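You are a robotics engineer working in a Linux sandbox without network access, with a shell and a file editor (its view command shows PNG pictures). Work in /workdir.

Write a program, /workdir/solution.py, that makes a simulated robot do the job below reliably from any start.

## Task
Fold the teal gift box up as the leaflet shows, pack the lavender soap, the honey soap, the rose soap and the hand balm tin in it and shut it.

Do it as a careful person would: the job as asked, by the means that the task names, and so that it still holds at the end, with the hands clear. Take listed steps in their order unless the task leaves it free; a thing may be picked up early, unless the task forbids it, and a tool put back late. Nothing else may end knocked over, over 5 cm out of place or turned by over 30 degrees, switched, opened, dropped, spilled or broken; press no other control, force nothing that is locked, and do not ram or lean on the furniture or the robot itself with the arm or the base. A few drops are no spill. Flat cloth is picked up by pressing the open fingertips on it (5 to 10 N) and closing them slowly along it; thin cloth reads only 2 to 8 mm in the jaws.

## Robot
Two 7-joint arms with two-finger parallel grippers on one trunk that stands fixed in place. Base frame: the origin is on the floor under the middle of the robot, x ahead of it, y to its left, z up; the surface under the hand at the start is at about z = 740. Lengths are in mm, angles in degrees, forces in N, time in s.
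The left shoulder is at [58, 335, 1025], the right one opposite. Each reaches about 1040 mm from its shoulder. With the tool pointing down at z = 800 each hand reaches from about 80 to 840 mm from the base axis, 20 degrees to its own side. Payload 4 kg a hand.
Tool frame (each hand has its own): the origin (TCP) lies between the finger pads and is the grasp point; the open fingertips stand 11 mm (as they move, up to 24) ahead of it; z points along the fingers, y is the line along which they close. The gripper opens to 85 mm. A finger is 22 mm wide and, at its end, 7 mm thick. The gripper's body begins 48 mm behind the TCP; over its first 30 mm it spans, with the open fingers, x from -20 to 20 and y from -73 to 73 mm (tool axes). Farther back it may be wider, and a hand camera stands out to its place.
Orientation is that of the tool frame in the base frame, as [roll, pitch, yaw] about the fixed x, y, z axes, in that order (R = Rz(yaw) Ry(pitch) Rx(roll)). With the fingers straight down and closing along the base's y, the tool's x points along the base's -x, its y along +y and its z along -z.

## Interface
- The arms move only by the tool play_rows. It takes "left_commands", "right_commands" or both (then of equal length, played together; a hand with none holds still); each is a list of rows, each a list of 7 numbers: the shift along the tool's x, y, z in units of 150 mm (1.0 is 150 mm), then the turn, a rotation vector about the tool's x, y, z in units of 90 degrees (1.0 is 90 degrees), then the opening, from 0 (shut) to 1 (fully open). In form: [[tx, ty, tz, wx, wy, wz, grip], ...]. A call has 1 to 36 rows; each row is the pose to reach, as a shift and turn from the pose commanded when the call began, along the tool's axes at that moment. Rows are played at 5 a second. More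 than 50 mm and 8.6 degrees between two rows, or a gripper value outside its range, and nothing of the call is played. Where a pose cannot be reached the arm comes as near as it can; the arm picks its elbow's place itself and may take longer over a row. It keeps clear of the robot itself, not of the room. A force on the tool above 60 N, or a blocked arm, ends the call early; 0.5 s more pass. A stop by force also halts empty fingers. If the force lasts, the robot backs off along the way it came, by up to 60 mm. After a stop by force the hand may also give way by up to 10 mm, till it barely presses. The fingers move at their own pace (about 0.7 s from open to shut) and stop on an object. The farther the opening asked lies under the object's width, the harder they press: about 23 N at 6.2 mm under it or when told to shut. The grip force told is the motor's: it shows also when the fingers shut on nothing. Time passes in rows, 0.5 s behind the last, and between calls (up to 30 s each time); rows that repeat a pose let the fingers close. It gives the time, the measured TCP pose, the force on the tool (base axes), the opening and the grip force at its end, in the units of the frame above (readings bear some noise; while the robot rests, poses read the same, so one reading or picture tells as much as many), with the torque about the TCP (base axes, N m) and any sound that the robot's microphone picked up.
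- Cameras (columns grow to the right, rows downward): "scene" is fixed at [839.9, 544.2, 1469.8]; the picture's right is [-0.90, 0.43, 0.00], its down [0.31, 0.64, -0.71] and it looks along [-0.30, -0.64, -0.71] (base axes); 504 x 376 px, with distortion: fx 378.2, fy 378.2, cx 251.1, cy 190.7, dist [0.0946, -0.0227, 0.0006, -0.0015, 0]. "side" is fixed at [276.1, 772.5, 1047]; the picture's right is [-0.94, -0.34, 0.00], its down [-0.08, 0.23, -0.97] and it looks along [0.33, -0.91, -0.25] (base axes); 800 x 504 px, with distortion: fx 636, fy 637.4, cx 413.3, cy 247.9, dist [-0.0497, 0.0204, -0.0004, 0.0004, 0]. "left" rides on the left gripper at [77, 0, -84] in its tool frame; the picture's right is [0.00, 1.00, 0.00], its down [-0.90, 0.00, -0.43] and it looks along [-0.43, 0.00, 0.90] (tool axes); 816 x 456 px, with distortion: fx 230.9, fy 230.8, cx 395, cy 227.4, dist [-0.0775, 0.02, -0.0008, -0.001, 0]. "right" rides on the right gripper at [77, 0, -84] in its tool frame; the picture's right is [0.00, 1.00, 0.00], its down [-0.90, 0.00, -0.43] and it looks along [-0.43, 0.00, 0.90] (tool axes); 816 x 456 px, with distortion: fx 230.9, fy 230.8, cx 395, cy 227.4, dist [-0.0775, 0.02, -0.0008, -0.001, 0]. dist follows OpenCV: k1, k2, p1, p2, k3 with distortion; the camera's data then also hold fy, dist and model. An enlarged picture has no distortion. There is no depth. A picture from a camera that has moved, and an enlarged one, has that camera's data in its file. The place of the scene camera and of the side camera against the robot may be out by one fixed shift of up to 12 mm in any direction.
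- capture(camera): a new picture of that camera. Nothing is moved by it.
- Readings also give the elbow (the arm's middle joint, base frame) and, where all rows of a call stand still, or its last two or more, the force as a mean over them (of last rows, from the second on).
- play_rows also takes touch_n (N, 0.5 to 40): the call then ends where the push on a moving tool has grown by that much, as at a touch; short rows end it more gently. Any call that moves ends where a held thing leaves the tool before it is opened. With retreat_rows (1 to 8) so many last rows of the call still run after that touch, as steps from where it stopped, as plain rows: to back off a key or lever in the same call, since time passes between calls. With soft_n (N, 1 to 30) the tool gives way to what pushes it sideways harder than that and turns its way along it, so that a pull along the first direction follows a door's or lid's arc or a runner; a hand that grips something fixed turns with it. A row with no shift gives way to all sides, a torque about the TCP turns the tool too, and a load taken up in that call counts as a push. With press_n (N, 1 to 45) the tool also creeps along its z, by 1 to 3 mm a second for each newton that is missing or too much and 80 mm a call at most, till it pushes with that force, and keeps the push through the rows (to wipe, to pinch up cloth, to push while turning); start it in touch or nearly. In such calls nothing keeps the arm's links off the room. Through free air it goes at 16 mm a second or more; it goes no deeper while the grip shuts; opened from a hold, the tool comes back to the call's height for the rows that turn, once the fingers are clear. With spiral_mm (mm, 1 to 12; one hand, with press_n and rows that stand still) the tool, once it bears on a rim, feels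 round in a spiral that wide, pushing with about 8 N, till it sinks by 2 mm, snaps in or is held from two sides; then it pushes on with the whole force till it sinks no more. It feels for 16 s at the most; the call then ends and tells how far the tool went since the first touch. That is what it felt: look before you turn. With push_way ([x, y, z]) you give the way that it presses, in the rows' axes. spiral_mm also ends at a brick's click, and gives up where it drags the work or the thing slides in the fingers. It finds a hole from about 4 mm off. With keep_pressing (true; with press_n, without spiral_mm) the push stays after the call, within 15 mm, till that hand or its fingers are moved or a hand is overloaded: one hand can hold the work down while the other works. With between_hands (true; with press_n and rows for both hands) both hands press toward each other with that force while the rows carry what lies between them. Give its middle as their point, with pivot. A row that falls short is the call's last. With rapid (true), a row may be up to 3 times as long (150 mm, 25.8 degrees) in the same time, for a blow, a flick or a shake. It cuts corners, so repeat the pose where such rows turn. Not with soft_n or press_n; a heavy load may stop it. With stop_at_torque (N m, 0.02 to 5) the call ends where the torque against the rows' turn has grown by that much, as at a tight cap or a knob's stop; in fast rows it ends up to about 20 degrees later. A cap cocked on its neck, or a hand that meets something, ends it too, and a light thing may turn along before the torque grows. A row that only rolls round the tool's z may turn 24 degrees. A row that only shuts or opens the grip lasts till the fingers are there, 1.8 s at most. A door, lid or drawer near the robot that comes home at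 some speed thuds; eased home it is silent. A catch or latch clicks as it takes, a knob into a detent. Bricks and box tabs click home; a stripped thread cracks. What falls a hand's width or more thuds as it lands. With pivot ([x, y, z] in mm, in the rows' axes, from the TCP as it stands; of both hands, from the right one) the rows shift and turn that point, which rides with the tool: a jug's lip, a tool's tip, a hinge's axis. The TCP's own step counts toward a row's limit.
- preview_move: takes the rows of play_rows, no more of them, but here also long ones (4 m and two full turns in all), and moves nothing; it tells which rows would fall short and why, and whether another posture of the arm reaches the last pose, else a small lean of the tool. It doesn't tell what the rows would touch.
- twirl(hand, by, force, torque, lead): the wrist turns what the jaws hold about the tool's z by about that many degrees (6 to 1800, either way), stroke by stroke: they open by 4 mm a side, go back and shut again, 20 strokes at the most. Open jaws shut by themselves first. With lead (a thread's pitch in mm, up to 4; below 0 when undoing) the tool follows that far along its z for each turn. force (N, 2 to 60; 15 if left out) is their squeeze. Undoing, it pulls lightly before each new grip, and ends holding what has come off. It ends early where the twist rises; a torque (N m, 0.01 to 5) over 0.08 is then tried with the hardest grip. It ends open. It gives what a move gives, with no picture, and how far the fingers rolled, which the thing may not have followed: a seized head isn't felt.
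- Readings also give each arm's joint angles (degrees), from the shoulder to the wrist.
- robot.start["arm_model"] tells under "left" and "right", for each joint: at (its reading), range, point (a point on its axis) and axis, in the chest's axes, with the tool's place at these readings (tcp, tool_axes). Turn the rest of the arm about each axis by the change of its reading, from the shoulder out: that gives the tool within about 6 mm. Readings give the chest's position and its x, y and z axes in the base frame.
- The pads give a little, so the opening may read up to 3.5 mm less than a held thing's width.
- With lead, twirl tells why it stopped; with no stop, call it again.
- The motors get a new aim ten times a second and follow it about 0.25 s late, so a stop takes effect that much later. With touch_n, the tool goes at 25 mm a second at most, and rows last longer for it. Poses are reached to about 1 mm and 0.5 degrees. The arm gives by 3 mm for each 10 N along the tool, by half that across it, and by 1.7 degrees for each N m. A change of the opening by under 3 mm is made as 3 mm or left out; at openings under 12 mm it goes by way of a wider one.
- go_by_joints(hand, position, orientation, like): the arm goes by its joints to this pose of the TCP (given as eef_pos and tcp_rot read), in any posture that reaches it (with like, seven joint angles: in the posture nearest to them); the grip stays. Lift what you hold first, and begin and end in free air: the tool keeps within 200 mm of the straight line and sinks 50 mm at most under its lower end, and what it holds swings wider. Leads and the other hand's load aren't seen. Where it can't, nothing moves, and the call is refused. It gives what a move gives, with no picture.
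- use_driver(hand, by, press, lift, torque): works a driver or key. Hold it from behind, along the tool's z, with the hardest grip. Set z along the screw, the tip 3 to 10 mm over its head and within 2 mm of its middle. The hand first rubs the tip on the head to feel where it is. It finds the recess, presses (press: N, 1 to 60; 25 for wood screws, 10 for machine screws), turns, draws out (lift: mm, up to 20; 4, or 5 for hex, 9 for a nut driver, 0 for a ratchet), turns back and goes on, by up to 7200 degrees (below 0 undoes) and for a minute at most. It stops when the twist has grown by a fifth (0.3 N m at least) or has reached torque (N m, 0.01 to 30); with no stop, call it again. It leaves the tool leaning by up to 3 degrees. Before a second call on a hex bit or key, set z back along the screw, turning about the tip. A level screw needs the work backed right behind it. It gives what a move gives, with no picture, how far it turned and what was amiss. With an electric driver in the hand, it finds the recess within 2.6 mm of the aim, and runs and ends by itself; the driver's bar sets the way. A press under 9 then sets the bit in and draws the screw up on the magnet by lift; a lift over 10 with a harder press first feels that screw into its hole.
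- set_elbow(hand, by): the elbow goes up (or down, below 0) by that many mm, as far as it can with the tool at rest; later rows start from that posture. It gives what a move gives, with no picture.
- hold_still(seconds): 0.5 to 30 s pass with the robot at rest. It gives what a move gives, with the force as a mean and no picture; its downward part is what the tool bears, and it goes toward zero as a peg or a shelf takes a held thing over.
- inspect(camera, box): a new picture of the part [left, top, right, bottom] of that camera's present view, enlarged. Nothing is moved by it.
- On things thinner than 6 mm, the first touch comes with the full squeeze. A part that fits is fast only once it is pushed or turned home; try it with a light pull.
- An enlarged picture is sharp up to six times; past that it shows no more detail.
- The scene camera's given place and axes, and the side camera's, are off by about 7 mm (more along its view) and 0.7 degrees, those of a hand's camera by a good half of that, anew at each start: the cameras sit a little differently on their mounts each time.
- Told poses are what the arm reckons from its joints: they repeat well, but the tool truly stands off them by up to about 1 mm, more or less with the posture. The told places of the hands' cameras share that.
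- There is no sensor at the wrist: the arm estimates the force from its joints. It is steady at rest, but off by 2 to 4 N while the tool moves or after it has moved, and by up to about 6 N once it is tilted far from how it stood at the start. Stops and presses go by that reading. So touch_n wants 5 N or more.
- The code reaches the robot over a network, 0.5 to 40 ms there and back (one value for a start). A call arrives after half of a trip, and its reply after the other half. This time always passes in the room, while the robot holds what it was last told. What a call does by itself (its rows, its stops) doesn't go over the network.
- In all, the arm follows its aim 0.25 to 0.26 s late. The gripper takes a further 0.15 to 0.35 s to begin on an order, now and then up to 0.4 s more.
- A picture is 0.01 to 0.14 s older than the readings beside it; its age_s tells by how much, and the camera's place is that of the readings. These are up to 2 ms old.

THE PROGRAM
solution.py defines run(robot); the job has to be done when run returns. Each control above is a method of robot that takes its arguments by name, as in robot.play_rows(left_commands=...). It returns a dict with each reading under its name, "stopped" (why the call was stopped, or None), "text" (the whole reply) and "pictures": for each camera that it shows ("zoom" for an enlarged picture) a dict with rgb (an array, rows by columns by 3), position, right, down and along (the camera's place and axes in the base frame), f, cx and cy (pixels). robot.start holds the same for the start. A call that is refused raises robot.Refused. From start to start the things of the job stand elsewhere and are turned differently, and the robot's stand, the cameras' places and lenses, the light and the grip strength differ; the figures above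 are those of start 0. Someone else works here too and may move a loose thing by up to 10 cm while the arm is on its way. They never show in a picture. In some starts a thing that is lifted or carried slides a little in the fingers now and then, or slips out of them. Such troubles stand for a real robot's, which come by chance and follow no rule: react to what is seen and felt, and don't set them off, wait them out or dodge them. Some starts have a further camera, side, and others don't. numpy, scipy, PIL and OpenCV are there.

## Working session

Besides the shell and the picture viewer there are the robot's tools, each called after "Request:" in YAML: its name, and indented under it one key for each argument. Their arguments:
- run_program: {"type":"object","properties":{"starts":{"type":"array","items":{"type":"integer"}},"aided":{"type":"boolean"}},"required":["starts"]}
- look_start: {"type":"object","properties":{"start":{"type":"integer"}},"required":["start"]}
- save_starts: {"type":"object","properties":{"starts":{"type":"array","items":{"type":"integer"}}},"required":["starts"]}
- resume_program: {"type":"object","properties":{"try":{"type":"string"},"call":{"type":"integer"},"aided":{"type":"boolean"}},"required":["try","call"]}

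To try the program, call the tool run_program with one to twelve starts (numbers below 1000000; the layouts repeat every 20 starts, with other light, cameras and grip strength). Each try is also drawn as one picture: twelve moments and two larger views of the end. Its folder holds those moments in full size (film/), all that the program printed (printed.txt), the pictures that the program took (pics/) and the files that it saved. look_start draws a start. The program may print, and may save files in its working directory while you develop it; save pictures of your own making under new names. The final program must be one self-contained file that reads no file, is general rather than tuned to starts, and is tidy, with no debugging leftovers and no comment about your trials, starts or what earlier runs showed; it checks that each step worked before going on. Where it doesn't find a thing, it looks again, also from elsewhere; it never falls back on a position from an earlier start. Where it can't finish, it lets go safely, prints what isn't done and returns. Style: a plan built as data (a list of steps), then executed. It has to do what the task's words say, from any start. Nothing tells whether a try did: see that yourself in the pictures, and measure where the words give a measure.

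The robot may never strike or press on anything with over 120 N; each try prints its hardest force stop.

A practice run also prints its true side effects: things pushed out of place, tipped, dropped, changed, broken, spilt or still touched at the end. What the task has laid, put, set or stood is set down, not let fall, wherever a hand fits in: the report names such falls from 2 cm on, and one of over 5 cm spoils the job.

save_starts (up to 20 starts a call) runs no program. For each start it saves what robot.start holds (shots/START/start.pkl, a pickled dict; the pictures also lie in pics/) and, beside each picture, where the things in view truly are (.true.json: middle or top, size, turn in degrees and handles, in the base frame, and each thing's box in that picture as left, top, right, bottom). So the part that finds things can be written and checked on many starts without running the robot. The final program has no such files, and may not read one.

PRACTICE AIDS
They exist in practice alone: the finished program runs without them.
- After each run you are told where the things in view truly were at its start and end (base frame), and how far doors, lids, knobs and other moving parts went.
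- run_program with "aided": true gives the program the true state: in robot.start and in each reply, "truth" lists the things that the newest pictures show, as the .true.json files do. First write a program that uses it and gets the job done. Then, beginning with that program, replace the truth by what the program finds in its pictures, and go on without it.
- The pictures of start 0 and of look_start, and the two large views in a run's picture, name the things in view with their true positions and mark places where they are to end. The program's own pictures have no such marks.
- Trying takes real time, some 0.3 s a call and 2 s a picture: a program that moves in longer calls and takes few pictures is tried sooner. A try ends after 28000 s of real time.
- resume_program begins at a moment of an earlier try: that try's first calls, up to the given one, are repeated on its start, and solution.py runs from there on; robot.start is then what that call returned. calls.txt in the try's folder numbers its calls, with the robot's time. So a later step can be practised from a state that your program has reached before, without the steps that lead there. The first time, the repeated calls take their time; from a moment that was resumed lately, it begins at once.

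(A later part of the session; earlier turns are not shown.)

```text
truly, at the start (base frame, mm): teal gift box middle [523.0, -77.0, 741.0], turned 37.0 degrees; lavender soap middle [647.0, 264.0, 750.0], turned 173.0 degrees; teal gift box inside top [522.0, -76.0, 743.0], turned 37.0 degrees; honey soap middle [526.0, 297.0, 750.0], turned 158.0 degrees; rose soap middle [592.0, -441.0, 750.0], turned -148.0 degrees; hand balm tin middle [535.0, -345.0, 749.0], turned -91.0 degrees; teal gift box left front ear middle [479.0, -227.0, 741.0], turned to -0.0 degrees (shut 90.0, open 0.0); teal gift box right lid wing middle [506.0, 135.0, 741.0], turned to 0.0 degrees (shut 90.0, open 0.0); teal gift box lid flap middle [367.0, 127.0, 741.0], turned to 0.0 degrees (shut 90.0, open 0.0); teal gift box lid middle [416.0, 63.0, 741.0], turned to -0.0 degrees (shut 90.0, open 0.0); teal gift box right back ear middle [568.0, 70.0, 741.0], turned to 0.0 degrees (shut 90.0, open 0.0); teal gift box back wall middle [468.0, -5.0, 741.0], turned to -0.0 degrees (shut 90.0, open 0.0); teal gift box inner wall middle [611.0, -193.0, 741.0], turned to -0.0 degrees (shut 90.0, open 0.0); teal gift box wall top middle [594.0, -171.0, 741.0], turned to -0.0 degrees (shut 90.0, open 0.0); teal gift box front wall middle [578.0, -150.0, 741.0], turned to -0.0 degrees (shut 90.0, open 0.0); teal gift box left lid wing middle [323.0, -4.0, 741.0], turned to 0.0 degrees (shut 90.0, open 0.0)
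truly, at the end (base frame, mm): teal gift box middle [520.0, -34.0, 741.0], turned 3.0 degrees; lavender soap middle [475.0, -7.0, 753.0], turned -178.0 degrees; teal gift box inside top [520.0, -32.0, 743.0], turned 3.0 degrees; honey soap middle [563.0, -4.0, 753.0], turned -178.0 degrees; rose soap middle [478.0, -61.0, 753.0], turned -178.0 degrees; hand balm tin middle [566.0, -57.0, 752.0], turned -89.0 degrees; teal gift box lid middle [520.0, -27.0, 788.0], turned to 94.0 degrees (shut 90.0, open 0.0); teal gift box back wall middle [517.0, 34.0, 766.0], turned to 87.4 degrees (shut 90.0, open 0.0); teal gift box left back ear middle [443.0, 26.0, 766.0], turned to 89.4 degrees (shut 90.0, open 0.0); teal gift box right back ear middle [592.0, 33.0, 765.0], turned to 89.4 degrees (shut 90.0, open 0.0); teal gift box wall top middle [523.0, -98.0, 790.0], turned to 89.1 degrees (shut 90.0, open 0.0); teal gift box front wall middle [523.0, -101.0, 766.0], turned to 89.4 degrees (shut 90.0, open 0.0); teal gift box inner wall middle [523.0, -94.0, 766.0], turned to 90.1 degrees (shut 90.0, open 0.0); teal gift box right lid wing middle [617.0, -25.0, 770.0], turned to 89.3 degrees (shut 90.0, open 0.0); teal gift box left lid wing middle [423.0, -34.0, 770.0], turned to 88.9 degrees (shut 90.0, open 0.0); teal gift box lid flap middle [523.0, -89.0, 767.0], turned to 85.6 degrees (shut 90.0, open 0.0)
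truly, parts that move: teal gift box left front ear turns from 90 (shut) to 0 (open) degrees: -0 at the start, -36.5 to 138.1 on the way, 89.6 at the end; teal gift box right lid wing turns from 90 (shut) to 0 (open) degrees: 0 at the start, 0 to 153.5 on the way, 89.3 at the end; teal gift box lid flap turns from 90 (shut) to 0 (open) degrees: 0 at the start, 0 to 102.8 on the way, 85.6 at the end; teal gift box lid turns from 90 (shut) to 0 (open) degrees: -0 at the start, -0.4 to 94 on the way, 94 at the end; teal gift box right back ear turns from 90 (shut) to 0 (open) degrees: 0 at the start, -24.6 to 147.1 on the way, 89.4 at the end; teal gift box back wall turns from 90 (shut) to 0 (open) degrees: -0 at the start, -0.1 to 90.5 on the way, 87.4 at the end; teal gift box inner wall turns from 90 (shut) to 0 (open) degrees: -0 at the start, -0 to 109.2 on the way, 90.1 at the end; teal gift box wall top turns from 90 (shut) to 0 (open) degrees: -0 at the start, -0.1 to 97.3 on the way, 89.1 at the end
Could not make room for the box: the lavender soap is not in the fingers.
Could not make room for the box: a move was cut short: stopped in row 5 (left hand): the held thing left the tool; the commanded pose is now the measured one.
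Done: the box is folded, packed and shut.

start 712: the program ran to its end; ended at 352 s after 200 calls; force stops 0; side effects: none; picture: runs/074_start712/film.png
truly, at the start (base frame, mm): teal gift box middle [561.0, 47.0, 741.0], turned -37.0 degrees; lavender soap middle [407.0, 320.0, 750.0], turned 152.0 degrees; teal gift box inside top [562.0, 48.0, 743.0], turned -37.0 degrees; honey soap middle [521.0, 372.0, 750.0], turned 141.0 degrees; rose soap middle [448.0, -347.0, 750.0], turned 158.0 degrees; hand balm tin middle [571.0, -295.0, 749.0], turned -21.0 degrees; teal gift box inner wall middle [475.0, -70.0, 741.0], turned to -0.0 degrees (shut 90.0, open 0.0); teal gift box right front ear middle [607.0, -102.0, 741.0], turned to -0.0 degrees (shut 90.0, open 0.0); teal gift box left back ear middle [514.0, 194.0, 741.0], turned to 0.0 degrees (shut 90.0, open 0.0); teal gift box wall top middle [491.0, -48.0, 741.0], turned to -0.0 degrees (shut 90.0, open 0.0); teal gift box left lid wing middle [576.0, 259.0, 741.0], turned to 0.0 degrees (shut 90.0, open 0.0); teal gift box front wall middle [507.0, -26.0, 741.0], turned to -0.0 degrees (shut 90.0, open 0.0); teal gift box left side middle [460.0, 122.0, 741.0], turned to 0.0 degrees (shut 90.0, open 0.0); teal gift box right side middle [662.0, -28.0, 741.0], turned to 0.0 degrees (shut 90.0, open 0.0); teal gift box back wall middle [615.0, 120.0, 741.0], turned to -0.0 degrees (shut 90.0, open 0.0); teal gift box lid middle [666.0, 188.0, 741.0], turned to -0.0 degrees (shut 90.0, open 0.0)
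truly, at the end (base frame, mm): teal gift box middle [516.0, -25.0, 741.0], turned -2.0 degrees; lavender soap middle [470.0, 460.0, 750.0], turned -180.0 degrees; teal gift box inside top [516.0, -24.0, 743.0], turned -2.0 degrees; honey soap middle [560.0, 408.0, 750.0], turned 179.0 degrees; rose soap middle [448.0, -347.0, 750.0], turned 158.0 degrees; hand balm tin middle [571.0, -295.0, 749.0], turned -21.0 degrees; teal gift box wall top middle [514.0, -89.0, 790.0], turned to 88.3 degrees (shut 90.0, open 0.0); teal gift box inner wall middle [514.0, -85.0, 766.0], turned to 90.8 degrees (shut 90.0, open 0.0); teal gift box front wall middle [514.0, -92.0, 766.0], turned to 89.4 degrees (shut 90.0, open 0.0); teal gift box right front ear middle [587.0, -91.0, 766.0], turned to 89.6 degrees (shut 90.0, open 0.0); teal gift box left front ear middle [442.0, -87.0, 766.0], turned to 89.6 degrees (shut 90.0, open 0.0); teal gift box lid flap middle [524.0, 232.0, 742.0], turned to 0.0 degrees (shut 90.0, open 0.0); teal gift box right side middle [618.0, -28.0, 766.0], turned to 89.2 degrees (shut 90.0, open 0.0); teal gift box left side middle [414.0, -22.0, 766.0], turned to 89.2 degrees (shut 90.0, open 0.0); teal gift box lid middle [522.0, 151.0, 742.0], turned to -0.3 degrees (shut 90.0, open 0.0); teal gift box right back ear middle [625.0, 61.0, 765.0], turned to -9.2 degrees (shut 90.0, open 0.0)
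truly, parts that move: teal gift box inner wall turns from 90 (shut) to 0 (open) degrees: -0 at the start, -0.3 to 110 on the way, 90.8 at the end; teal gift box right front ear turns from 90 (shut) to 0 (open) degrees: -0 at the start, -24.4 to 138.8 on the way, 89.6 at the end; teal gift box left back ear turns from 90 (shut) to 0 (open) degrees: 0 at the start, -36.1 to 0.1 on the way, -16.5 at the end; teal gift box wall top turns from 90 (shut) to 0 (open) degrees: -0 at the start, -0 to 97.1 on the way, 88.3 at the end; teal gift box left lid wing turns from 90 (shut) to 0 (open) degrees: 0 at the start, 0 to 0 on the way, 0 at the end; teal gift box front wall turns from 90 (shut) to 0 (open) degrees: -0 at the start, -0 to 92.8 on the way, 89.4 at the end; teal gift box left side turns from 90 (shut) to 0 (open) degrees: 0 at the start, 0 to 148.2 on the way, 89.2 at the end; teal gift box right side turns from 90 (shut) to 0 (open) degrees: 0 at the start, 0 to 145 on the way, 89.2 at the end
Could not lay the blank square: the blank does not slide.
Could not lay the blank square: the blank does not slide.
Could not lay the blank square: a move was cut short: out of reach.
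Could not turn the far back ear in: a move was cut short: out of reach.
Could not turn the far back ear in: a move was cut short: out of reach.
Could not turn the far back ear in: a move was cut short: out of reach.
Could not turn the far back ear in: a move was cut short: out of reach.
Not done: turn the far back ear in; turn the near back ear in; lift the near wing; lift the far wing; fold the far wing up; fold the near wing up; lift the flap; fold the flap up; fold the back wall up; pack the lavender soap; pack the honey soap; pack the rose soap; pack the hand balm tin; shut the lid.

start 734: the program ran to its end; ended at 741 s after 380 calls; force stops 0; side effects: none; picture: runs/074_start734/film.png
truly, at the start (base frame, mm): teal gift box middle [543.0, -25.0, 741.0], turned -152.0 degrees; lavender soap middle [460.0, 347.0, 750.0], turned 74.0 degrees; teal gift box inside top [543.0, -27.0, 743.0], turned -152.0 degrees; honey soap middle [599.0, 211.0, 750.0], turned 55.0 degrees; rose soap middle [466.0, -416.0, 750.0], turned 85.0 degrees; hand balm tin middle [671.0, -437.0, 749.0], turned 138.0 degrees; teal gift box inner wall middle [475.0, 103.0, 741.0], turned to -0.0 degrees (shut 90.0, open 0.0); teal gift box wall top middle [487.0, 79.0, 741.0], turned to -0.0 degrees (shut 90.0, open 0.0); teal gift box left front ear middle [610.0, 115.0, 741.0], turned to -0.0 degrees (shut 90.0, open 0.0); teal gift box front wall middle [500.0, 55.0, 741.0], turned to -0.0 degrees (shut 90.0, open 0.0); teal gift box left side middle [654.0, 33.0, 741.0], turned to 0.0 degrees (shut 90.0, open 0.0); teal gift box right front ear middle [388.0, -2.0, 741.0], turned to -0.0 degrees (shut 90.0, open 0.0); teal gift box right lid wing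 middle [525.0, -237.0, 741.0], turned to 0.0 degrees (shut 90.0, open 0.0); teal gift box right back ear middle [474.0, -164.0, 741.0], turned to 0.0 degrees (shut 90.0, open 0.0); teal gift box right side middle [431.0, -84.0, 741.0], turned to 0.0 degrees (shut 90.0, open 0.0); teal gift box lid middle [625.0, -181.0, 741.0], turned to -0.0 degrees (shut 90.0, open 0.0)
truly, at the end (base frame, mm): teal gift box middle [518.0, 29.0, 741.0], turned -180.0 degrees; lavender soap middle [473.0, 52.0, 753.0], turned 0.0 degrees; teal gift box inside top [518.0, 27.0, 743.0], turned -180.0 degrees; honey soap middle [562.0, 53.0, 753.0], turned 0.0 degrees; rose soap middle [475.0, 0.0, 753.0], turned -179.0 degrees; hand balm tin middle [563.0, 1.0, 752.0], turned 139.0 degrees; teal gift box lid middle [518.0, 22.0, 790.0], turned to 92.6 degrees (shut 90.0, open 0.0); teal gift box back wall middle [518.0, -39.0, 766.0], turned to 87.4 degrees (shut 90.0, open 0.0); teal gift box wall top middle [518.0, 92.0, 790.0], turned to 89.2 degrees (shut 90.0, open 0.0); teal gift box right back ear middle [443.0, -35.0, 766.0], turned to 89.4 degrees (shut 90.0, open 0.0); teal gift box left back ear middle [593.0, -34.0, 766.0], turned to 89.4 degrees (shut 90.0, open 0.0); teal gift box front wall middle [518.0, 96.0, 766.0], turned to 89.4 degrees (shut 90.0, open 0.0); teal gift box lid flap middle [518.0, 84.0, 770.0], turned to 87.0 degrees (shut 90.0, open 0.0); teal gift box inner wall middle [518.0, 89.0, 766.0], turned to 89.9 degrees (shut 90.0, open 0.0); teal gift box right lid wing middle [421.0, 24.0, 772.0], turned to 89.1 degrees (shut 90.0, open 0.0); teal gift box left lid wing middle [615.0, 25.0, 772.0], turned to 89.9 degrees (shut 90.0, open 0.0)
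truly, parts that move: teal gift box inner wall turns from 90 (shut) to 0 (open) degrees: -0 at the start, -0 to 109.1 on the way, 89.9 at the end; teal gift box wall top turns from 90 (shut) to 0 (open) degrees: -0 at the start, -0 to 98.4 on the way, 89.2 at the end; teal gift box left front ear turns from 90 (shut) to 0 (open) degrees: -0 at the start, -25.4 to 138.7 on the way, 89.6 at the end; teal gift box front wall turns from 90 (shut) to 0 (open) degrees: -0 at the start, -0 to 93 on the way, 89.4 at the end; teal gift box left side turns from 90 (shut) to 0 (open) degrees: 0 at the start, 0 to 145.4 on the way, 89.2 at the end; teal gift box right front ear turns from 90 (shut) to 0 (open) degrees: -0 at the start, -36.6 to 136.7 on the way, 89.6 at the end; teal gift box right lid wing turns from 90 (shut) to 0 (open) degrees: 0 at the start, 0 to 153.5 on the way, 89.1 at the end; teal gift box right back ear turns from 90 (shut) to 0 (open) degrees: 0 at the start, -36.5 to 145.4 on the way, 89.4 at the end
Done: the box is folded, packed and shut.

start 759: the program ran to its end; ended at 843 s after 452 calls; force stops 0; side effects: none; picture: runs/074_start759/film.png
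truly, at the start (base frame, mm): teal gift box middle [503.0, 41.0, 741.0], turned -100.0 degrees; lavender soap middle [729.0, 345.0, 750.0], turned -58.0 degrees; teal gift box inside top [504.0, 40.0, 743.0], turned -100.0 degrees; honey soap middle [641.0, 313.0, 750.0], turned 173.0 degrees; rose soap middle [557.0, -161.0, 750.0], turned -67.0 degrees; hand balm tin middle [607.0, -329.0, 749.0], turned -123.0 degrees; teal gift box left side middle [525.0, 164.0, 741.0], turned to 0.0 degrees (shut 90.0, open 0.0); teal gift box left front ear middle [434.0, 180.0, 741.0], turned to -0.0 degrees (shut 90.0, open 0.0); teal gift box left back ear middle [614.0, 148.0, 741.0], turned to 0.0 degrees (shut 90.0, open 0.0); teal gift box right side middle [481.0, -83.0, 741.0], turned to 0.0 degrees (shut 90.0, open 0.0); teal gift box right back ear middle [569.0, -99.0, 741.0], turned to 0.0 degrees (shut 90.0, open 0.0); teal gift box front wall middle [413.0, 57.0, 741.0], turned to -0.0 degrees (shut 90.0, open 0.0); teal gift box wall top middle [386.0, 61.0, 741.0], turned to -0.0 degrees (shut 90.0, open 0.0); teal gift box right front ear middle [390.0, -67.0, 741.0], turned to -0.0 degrees (shut 90.0, open 0.0); teal gift box inner wall middle [360.0, 66.0, 741.0], turned to -0.0 degrees (shut 90.0, open 0.0); teal gift box right lid wing middle [659.0, -104.0, 741.0], turned to 0.0 degrees (shut 90.0, open 0.0)
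truly, at the end (base frame, mm): teal gift box middle [517.0, 37.0, 741.0], turned 180.0 degrees; lavender soap middle [474.0, 60.0, 753.0], turned 180.0 degrees; teal gift box inside top [517.0, 35.0, 743.0], turned 180.0 degrees; honey soap middle [562.0, 60.0, 753.0], turned 179.0 degrees; rose soap middle [474.0, 9.0, 753.0], turned 0.0 degrees; hand balm tin middle [562.0, 9.0, 752.0], turned -124.0 degrees; teal gift box lid middle [517.0, 30.0, 788.0], turned to 94.2 degrees (shut 90.0, open 0.0); teal gift box back wall middle [517.0, -31.0, 766.0], turned to 87.5 degrees (shut 90.0, open 0.0); teal gift box wall top middle [518.0, 100.0, 790.0], turned to 89.8 degrees (shut 90.0, open 0.0); teal gift box left back ear middle [591.0, -27.0, 766.0], turned to 89.4 degrees (shut 90.0, open 0.0); teal gift box right back ear middle [442.0, -26.0, 766.0], turned to 89.4 degrees (shut 90.0, open 0.0); teal gift box front wall middle [518.0, 104.0, 766.0], turned to 89.4 degrees (shut 90.0, open 0.0); teal gift box inner wall middle [518.0, 97.0, 766.0], turned to 89.3 degrees (shut 90.0, open 0.0); teal gift box left lid wing middle [614.0, 31.0, 770.0], turned to 89.1 degrees (shut 90.0, open 0.0); teal gift box lid flap middle [518.0, 92.0, 766.0], turned to 85.5 degrees (shut 90.0, open 0.0); teal gift box right lid wing middle [420.0, 33.0, 770.0], turned to 88.8 degrees (shut 90.0, open 0.0)
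truly, parts that move: teal gift box left side turns from 90 (shut) to 0 (open) degrees: 0 at the start, 0 to 143.8 on the way, 89.2 at the end; teal gift box left front ear turns from 90 (shut) to 0 (open) degrees: -0 at the start, -21.2 to 138.5 on the way, 89.6 at the end; teal gift box left back ear turns from 90 (shut) to 0 (open) degrees: 0 at the start, -21.2 to 144.9 on the way, 89.4 at the end; teal gift box right side turns from 90 (shut) to 0 (open) degrees: 0 at the start, 0 to 148.8 on the way, 89.2 at the end; teal gift box right back ear turns from 90 (shut) to 0 (open) degrees: 0 at the start, -36.2 to 146.5 on the way, 89.4 at the end; teal gift box front wall turns from 90 (shut) to 0 (open) degrees: -0 at the start, -0 to 92.9 on the way, 89.4 at the end; teal gift box wall top turns from 90 (shut) to 0 (open) degrees: -0 at the start, -0 to 98.3 on the way, 89.8 at the end; teal gift box right front ear turns from 90 (shut) to 0 (open) degrees: -0 at the start, -36.3 to 138.2 on the way, 89.6 at the end
Could not lift the near wing: the near wing slipped off the finger.
Done: the box is folded, packed and shut.
```

```bash
cd /workdir; ls; ls runs | tail -30; md5sum solution.py; wc -l src/*.py; cat src/e_arms.py src/f_bench.py
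```

```text
dev
m0.png
m1.png
ortho0.png
pics
runs
shots
solution.py
src
src_062
src_066
src_068
src_074
start0
v.png
v2.png
067_start112
068_start221
068_start242
068_start263
068_start284
068_start311
068_start333
068_start354
068_start375
068_start396
068_start417
068_start438
068_start459
069_start459
070_start459
071_start459
072_start459
073_start459
074_start519
074_start540
074_start563
074_start585
074_start606
074_start627
074_start648
074_start669
074_start690
074_start712
074_start734
074_start759
e23d1879c8892537236d8453290eef0e  solution.py
   66 src/a_base.py
   91 src/b_box.py
  216 src/c_see.py
   73 src/d_items.py
  159 src/e_arms.py
  128 src/f_bench.py
  235 src/g_items.py
  348 src/h_fold.py
   67 src/i_plan.py
 1383 total
# ---------------------------------------------------------------- moving the hands

def tool_axes(fingers, camera):
    """The axes of a tool whose fingers point one way, with its camera toward the other."""
    z = unit(fingers)
    x = unit(camera - z * (z @ camera))
    return np.column_stack([x, np.cross(z, x), z])


def finger_reach(opening):
    """How far the fingertips stand ahead of the TCP at this opening."""
    return float(np.interp(opening, [0, 10, 20, 30, 40, 50, 60, 70, 80, 85],
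                           [24.2, 24.6, 24.5, 23.8, 22.6, 21.1, 19.0, 16.3, 12.9, 10.9]))


class Pose:
    """A place of the TCP, the tool's axes and an opening."""

    def __init__(self, p, R, opening):
        self.p, self.R, self.opening = np.array(p, float), R, float(opening)

    @classmethod
    def at_tip(cls, tip, R, opening):
        return cls(tip - R[:, 2] * finger_reach(opening), R, opening)

    @property
    def tip(self):
        return self.p + self.R[:, 2] * finger_reach(self.opening)

    def shifted(self, by):
        return Pose(self.p + by, self.R, self.opening)

    def raised(self, height):
        """The same pose with the fingertips at least this high over the table."""
        return self.shifted(UP * max(0.0, TABLE + height - self.tip[2]))

    def opened(self, opening):
        return Pose(self.p, self.R, opening)

    def within_reach(self, hand):
        """The same pose, leant outward as far as the arm needs it to get there."""
        pose, shoulder = self, vec(58, 335 * SIDE[hand], 1025)
        for lean in range(1, 25):
            if np.linalg.norm(pose.p - 310 * pose.R[:, 2] - shoulder) < 724:
                break
            pose = Pose(self.p, turn(np.cross(self.p - shoulder, UP), lean) @ self.R, self.opening)
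        return pose


def lean_and_yaw(hand, R):
    """Splits the tool's axes into a lean from the vertical and a yaw within the wrist's range."""
    axis = np.cross(-UP, R[:, 2])
    size = np.linalg.norm(axis)
    lean = axis / max(size, 1e-9) * np.arctan2(size, -R[2, 2])
    upright = Rotation.from_rotvec(-lean).as_matrix() @ R
    middle = 120.0 * SIDE[hand]
    return lean, middle + wrap(heading(-upright[:, 0]) - middle)


def between(hand, a, b, mm, degrees=8.0):
    """Rows from pose a (left out) to pose b."""
    (lean_a, yaw_a), (lean_b, yaw_b) = lean_and_yaw(hand, a.R), lean_and_yaw(hand, b.R)
    swing = np.hypot(yaw_b - yaw_a, 1.3 * np.degrees(np.linalg.norm(lean_b - lean_a)))
    count = int(max(1, np.ceil(np.linalg.norm(b.p - a.p) / mm - 1e-6), np.ceil(swing / degrees)))
    rows = []
    for t in np.arange(1, count + 1) / count:
        lean = Rotation.from_rotvec(lean_a + t * (lean_b - lean_a)).as_matrix()
        rows.append(Pose(a.p + t * (b.p - a.p), lean @ turn(UP, yaw_a + t * (yaw_b - yaw_a)) @ DOWN, b.opening))
    return rows


class Arms:
    """Moves the hands to poses that are given in the base frame."""

    def __init__(self, robot):
        self.robot, self.reading = robot, robot.start
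        self.aim = {hand: self.measured(hand) for hand in HANDS}
        self.clicks, self.carrying = 0, None

    def measured(self, hand):
        R = Rotation.from_euler("xyz", self.reading[hand + "_tcp_rot"], degrees=True).as_matrix()
        return Pose(self.reading[hand + "_eef_pos"], R, np.clip(self.width(hand), 0, 85))

    def width(self, hand):
        return self.reading[hand + "_grip_width"]

    def force(self, hand):
        return vec(*self.reading[hand + "_wrist_force"])

    def sync(self, hand):
        self.aim[hand] = self.measured(hand).opened(self.aim[hand].opening)

    def play(self, paths, **options):
        """Plays rows for one hand or both; True if they all ran to their end."""
        count = max(map(len, paths.values()))
        paths = {hand: rows + rows[-1:] * (count - len(rows)) for hand, rows in paths.items()}
        commands = {hand + "_commands": [self._row(hand, pose) for pose in rows[:36]] for hand, rows in paths.items()}
        self.reading = self.robot.play_rows(**commands, **options)
        self.clicks += "click" in self.reading["text"]
        ended = self.reading["stopped"] or any("out of reach" in key for key in self.reading)
        for hand, rows in paths.items():
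            self.aim[hand] = rows[:36][-1]
            if ended or "press_n" in options:
                self.sync(hand)
        sprang_off = re.search(r"row (\d+).*left the tool", self.reading["stopped"] or "")
        if sprang_off and not self.carrying:
            row = int(sprang_off.group(1))
            rest = {hand: self.path(hand, [rows[row - 1]]) + rows[row:] for hand, rows in paths.items()}
            return self.play(rest, **options)
        return not ended and (count <= 36 or self.play({hand: rows[36:] for hand, rows in paths.items()}, **options))

    def _row(self, hand, pose):
        start = self.aim[hand]
        shift = start.R.T @ (pose.p - start.p) / 150.0
        spin = Rotation.from_matrix(start.R.T @ pose.R).as_rotvec() / (np.pi / 2)
        return [float(value) for value in (*shift, *spin, np.clip(pose.opening / 85.0, 0, 1))]

    def path(self, hand, poses, mm=45.0):
        return [row for a, b in zip([self.aim[hand], *poses], poses) for row in between(hand, a, b, mm)]

    def together(self, poses, mm=45.0):
        """Moves each of the named hands through its poses; they have to arrive."""
        if not self.play({hand: self.path(hand, own, mm) for hand, own in poses.items()}):
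            raise Trouble("a move was cut short: %s" % (self.reading["stopped"] or "out of reach"))

    def move(self, hand, *poses, mm=45.0):
        self.together({hand: poses}, mm)

    def go(self, hand, *poses, mm=45.0):
        """A move through free air; what is missing at its end is made up."""
        self.move(hand, *poses, mm=mm)
        now, goal = self.measured(hand), poses[-1]
        if np.linalg.norm(now.p - goal.p) > 1.0 or abs(now.R - goal.R).max() > 0.012:
            self.sync(hand)
            self.move(hand, goal)

    def go_by_joints(self, hand, pose):
        """Goes to the pose with the elbow out and the wrist at the start of its range."""
        angles = Rotation.from_matrix(pose.R).as_euler("xyz", degrees=True)
        self.reading = self.robot.go_by_joints(hand=hand, position=pose.p.tolist(), orientation=angles.tolist(),
                                               like=[-30, 25, -60, 95, 22, 70, 145])
        self.sync(hand)

    def grip(self, hand, opening):
        self.play({hand: [self.aim[hand].opened(opening)]})
        return self.width(hand)

    def touch(self, hand, by, newtons=6.0, mm=1.5):
        """Goes on by this shift until the tool meets something; True if it did."""
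        self.play({hand: self.path(hand, [self.aim[hand].shifted(by)], mm)}, touch_n=newtons)
        return bool(self.reading["stopped"])

    def press(self, hand, way, newtons, rows, **options):
        way = (self.aim[hand].R.T @ unit(way)).tolist()
        if not self.play({hand: rows}, press_n=newtons, push_way=way, **options):
            raise Trouble("a press was cut short")

    def wait(self, seconds):
        self.reading = self.robot.hold_still(seconds=seconds)
# ---------------------------------------------------------------- knowing where things are

TO_ROBOT, AWAY, TO_FRONT, TO_BACK = (-1, 0), (1, 0), (0, -1), (0, 1)
STATIONS = {"front": (0, -180, 130), "back": (0, 300, 130)}
SURE, FAINT = 0.55, 0.3
ALL_TURNS = np.arange(0, 180, 15)


class Bench:
    """What the robot knows of the table, and its means to look at it and to move about over it."""

    def __init__(self, robot):
        self.robot, self.arms = robot, Arms(robot)
        self.mounts = {camera: np.zeros(6) for camera in (*HANDS, "scene")}
        self.box = self.goal = None
        self.leaflet = np.inf
        self.items, self.dropped = {}, {}
        self.unsure = self.firm = ()

    def hand(self, role):
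        return "left" if (role == "back") == (self.goal.mirror > 0) else "right"

    def role(self, hand):
        return "back" if hand == self.hand("back") else "front"

    def pose(self, tip, camera, opening=0, lean=(0, 0)):
        """The pose with the fingertips at a point of the box frame and the wrist leaning toward its X and Y."""
        fingers = self.box.way(*-np.tan(np.radians(lean)), -1)
        return Pose.at_tip(self.box.at(tip), tool_axes(fingers, self.box.way(*camera, 0)), opening)

    def against(self, face, camera, lean=(0, 0), gap=0.0, opening=0, finger=None):
        """The pose in which the shut fingers, or one of the open ones, touch a face given as (point, normal)."""
        point, normal = face
        axes = self.box.axes.T @ self.pose((0, 0, 0), camera, opening, lean).R
        if finger is None:
            middle, profile = 0.0, [(-13.5, -7), (-7, 0), (7, 0), (13.5, -7)]
        else:
            side = np.sign(axes[:2, 1] @ finger)
            middle, profile = side * (opening / 2 + 3.5), [(-3.5, 0), (3.5, 0), (10 * side, -7)]
        corners = np.array([(x, y, z) for x in (-11, 11) for y, z in profile]) @ axes.T
        return self.pose(point + normal * (gap - (corners @ normal).min()) - middle * axes[:, 1], camera, opening, lean)

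    def travel(self, hand, pose, height=100):
        """Goes over the box to a pose; where the way is long, by the hand's own end of the box."""
        height = max(height, self.box.outline()[:, 2].max() - TABLE + 25)
        start, end = self.arms.aim[hand].raised(height), pose.raised(height)
        rows = between(hand, start, end, 45)
        halfway = rows[len(rows) // 2]
        own_end = STATIONS[self.role(hand)][1]
        missing = np.sign(own_end) * max(0.0, np.sign(own_end) * (own_end - self.box.local(halfway.tip)[1]))
        detour = [halfway.shifted(self.box.way(0, missing, 0))] if len(rows) > 4 else []
        self.arms.go(hand, start, *detour, end, pose)

    def step_aside(self, hand, farther=0):
        x, y, z = STATIONS[self.role(hand)]
        self.travel(hand, self.pose((x, y + np.sign(y) * farther, z), TO_ROBOT), z)

    def views(self, *cameras):
        return [View(camera, self.robot.capture(camera=camera)["pictures"][camera], self.mounts[camera])
                for camera in cameras]

    def overlook(self, x=400.0):
        """Pictures of the whole table."""
        R = tool_axes(vec(sin(15), 0, -cos(15)), vec(-1, 0, 0))
        poses = {hand: Pose((x, 280 * SIDE[hand], 1060), R, 85) for hand in HANDS}
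        twisted = [hand for hand in HANDS if self.arms.reading[hand + "_joint angles"][2] > 20]
        ways = {hand: [self.arms.aim[hand].raised(200)] + [poses[hand]] * (hand not in twisted) for hand in HANDS}
        self.arms.play({hand: self.arms.path(hand, way) for hand, way in ways.items()})
        for hand in twisted:
            self.arms.go_by_joints(hand, poses[hand])
        return self.views(*HANDS, "scene")

    def survey(self):
        """Finds the blank, the leaflet and the items, and how the cameras truly sit on their mounts."""
        wide = self.overlook()
        box = search_box(wide, Box((550, 0, TABLE), 0), 400, np.arange(0, 360, 4))
        if agreement(wide, box) < 0.25 * sum(view.draw(box).sum() for view in wide):
            raise Trouble("the blank is not to be seen")
        x, y, _ = box.at((0, 50, 0))
        near = []
        for yaw in (180, 0):
            self.arms.together({hand: [Pose((max(x - 25, 420), np.clip(y, -80, 80) + 170 * SIDE[hand], TABLE + 150),
                                            turn(UP, yaw) @ DOWN, 85)] for hand in HANDS})
            near += self.views(*HANDS)
        again = search_box(near[-2:], box, 150, np.arange(-40, 41, 4))
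        if np.linalg.norm(again.centre - box.centre) > 22 or abs(again.yaw - box.yaw) > 5:
            raise Trouble("the blank was moved")
        self.box, self.mounts = fit_mounts(wide + near, box)
        self.leaflet = leaflet_foot(wide[:2], self.box)
        self.items = {}
        for name in ITEMS:
            self.find(name, wide + near)

    def other_places(self, name):
        return [sighting.place for other, sighting in self.items.items() if other != name]

    def spot(self, name, views, middle, reach, step, turns=ALL_TURNS):
        """The likeliest sighting of an item near a place; one that has fallen may lie upside down."""
        looks = {ITEMS[name], UPTURNED.get(name, ITEMS[name])} if name in self.dropped else {ITEMS[name]}
        return max((spot_item(views, look, middle, reach, step, turns, self.other_places(name)) for look in looks),
                   key=lambda sighting: sighting.score)

    def find(self, name, views):
        """Searches the whole table for an item."""
        sighting = spot_item(views, ITEMS[name], vec(540, 0, TABLE), (320, 600), 4, ALL_TURNS, self.other_places(name))
        if sighting.score < SURE:
            raise Trouble("the %s is not to be seen" % name)
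        self.items[name] = sighting

    def look(self):
        """Measures where the box is and how its panels stand; those that it is unsure of may stand anyhow."""
        views = self.views(*HANDS)
        box = fit_box(views, self.box, self.unsure, self.firm)
        if box is None:
            views += self.views("scene")
            box = fit_box(views[:2], search_box(views, self.box, 130, np.arange(-45, 46, 3)), self.unsure, self.firm)
        if box is None:
            raise Trouble("the box does not look as it should")
        self.box, self.unsure = box, ()

    def check(self, wanted):
        """Looks at the panels, given as {name: (least, usual, most)}, and tells of those that stand wrongly."""
        self.box = self.box.folded({name: usual for name, (_, usual, _) in wanted.items()})
        self.unsure = tuple(wanted)
        self.look()
        for name, (least, _, most) in wanted.items():
            if not least <= self.box.angles[name] <= most:
                raise Trouble("the %s stands at %.0f degrees" % (name, self.box.angles[name]))
```

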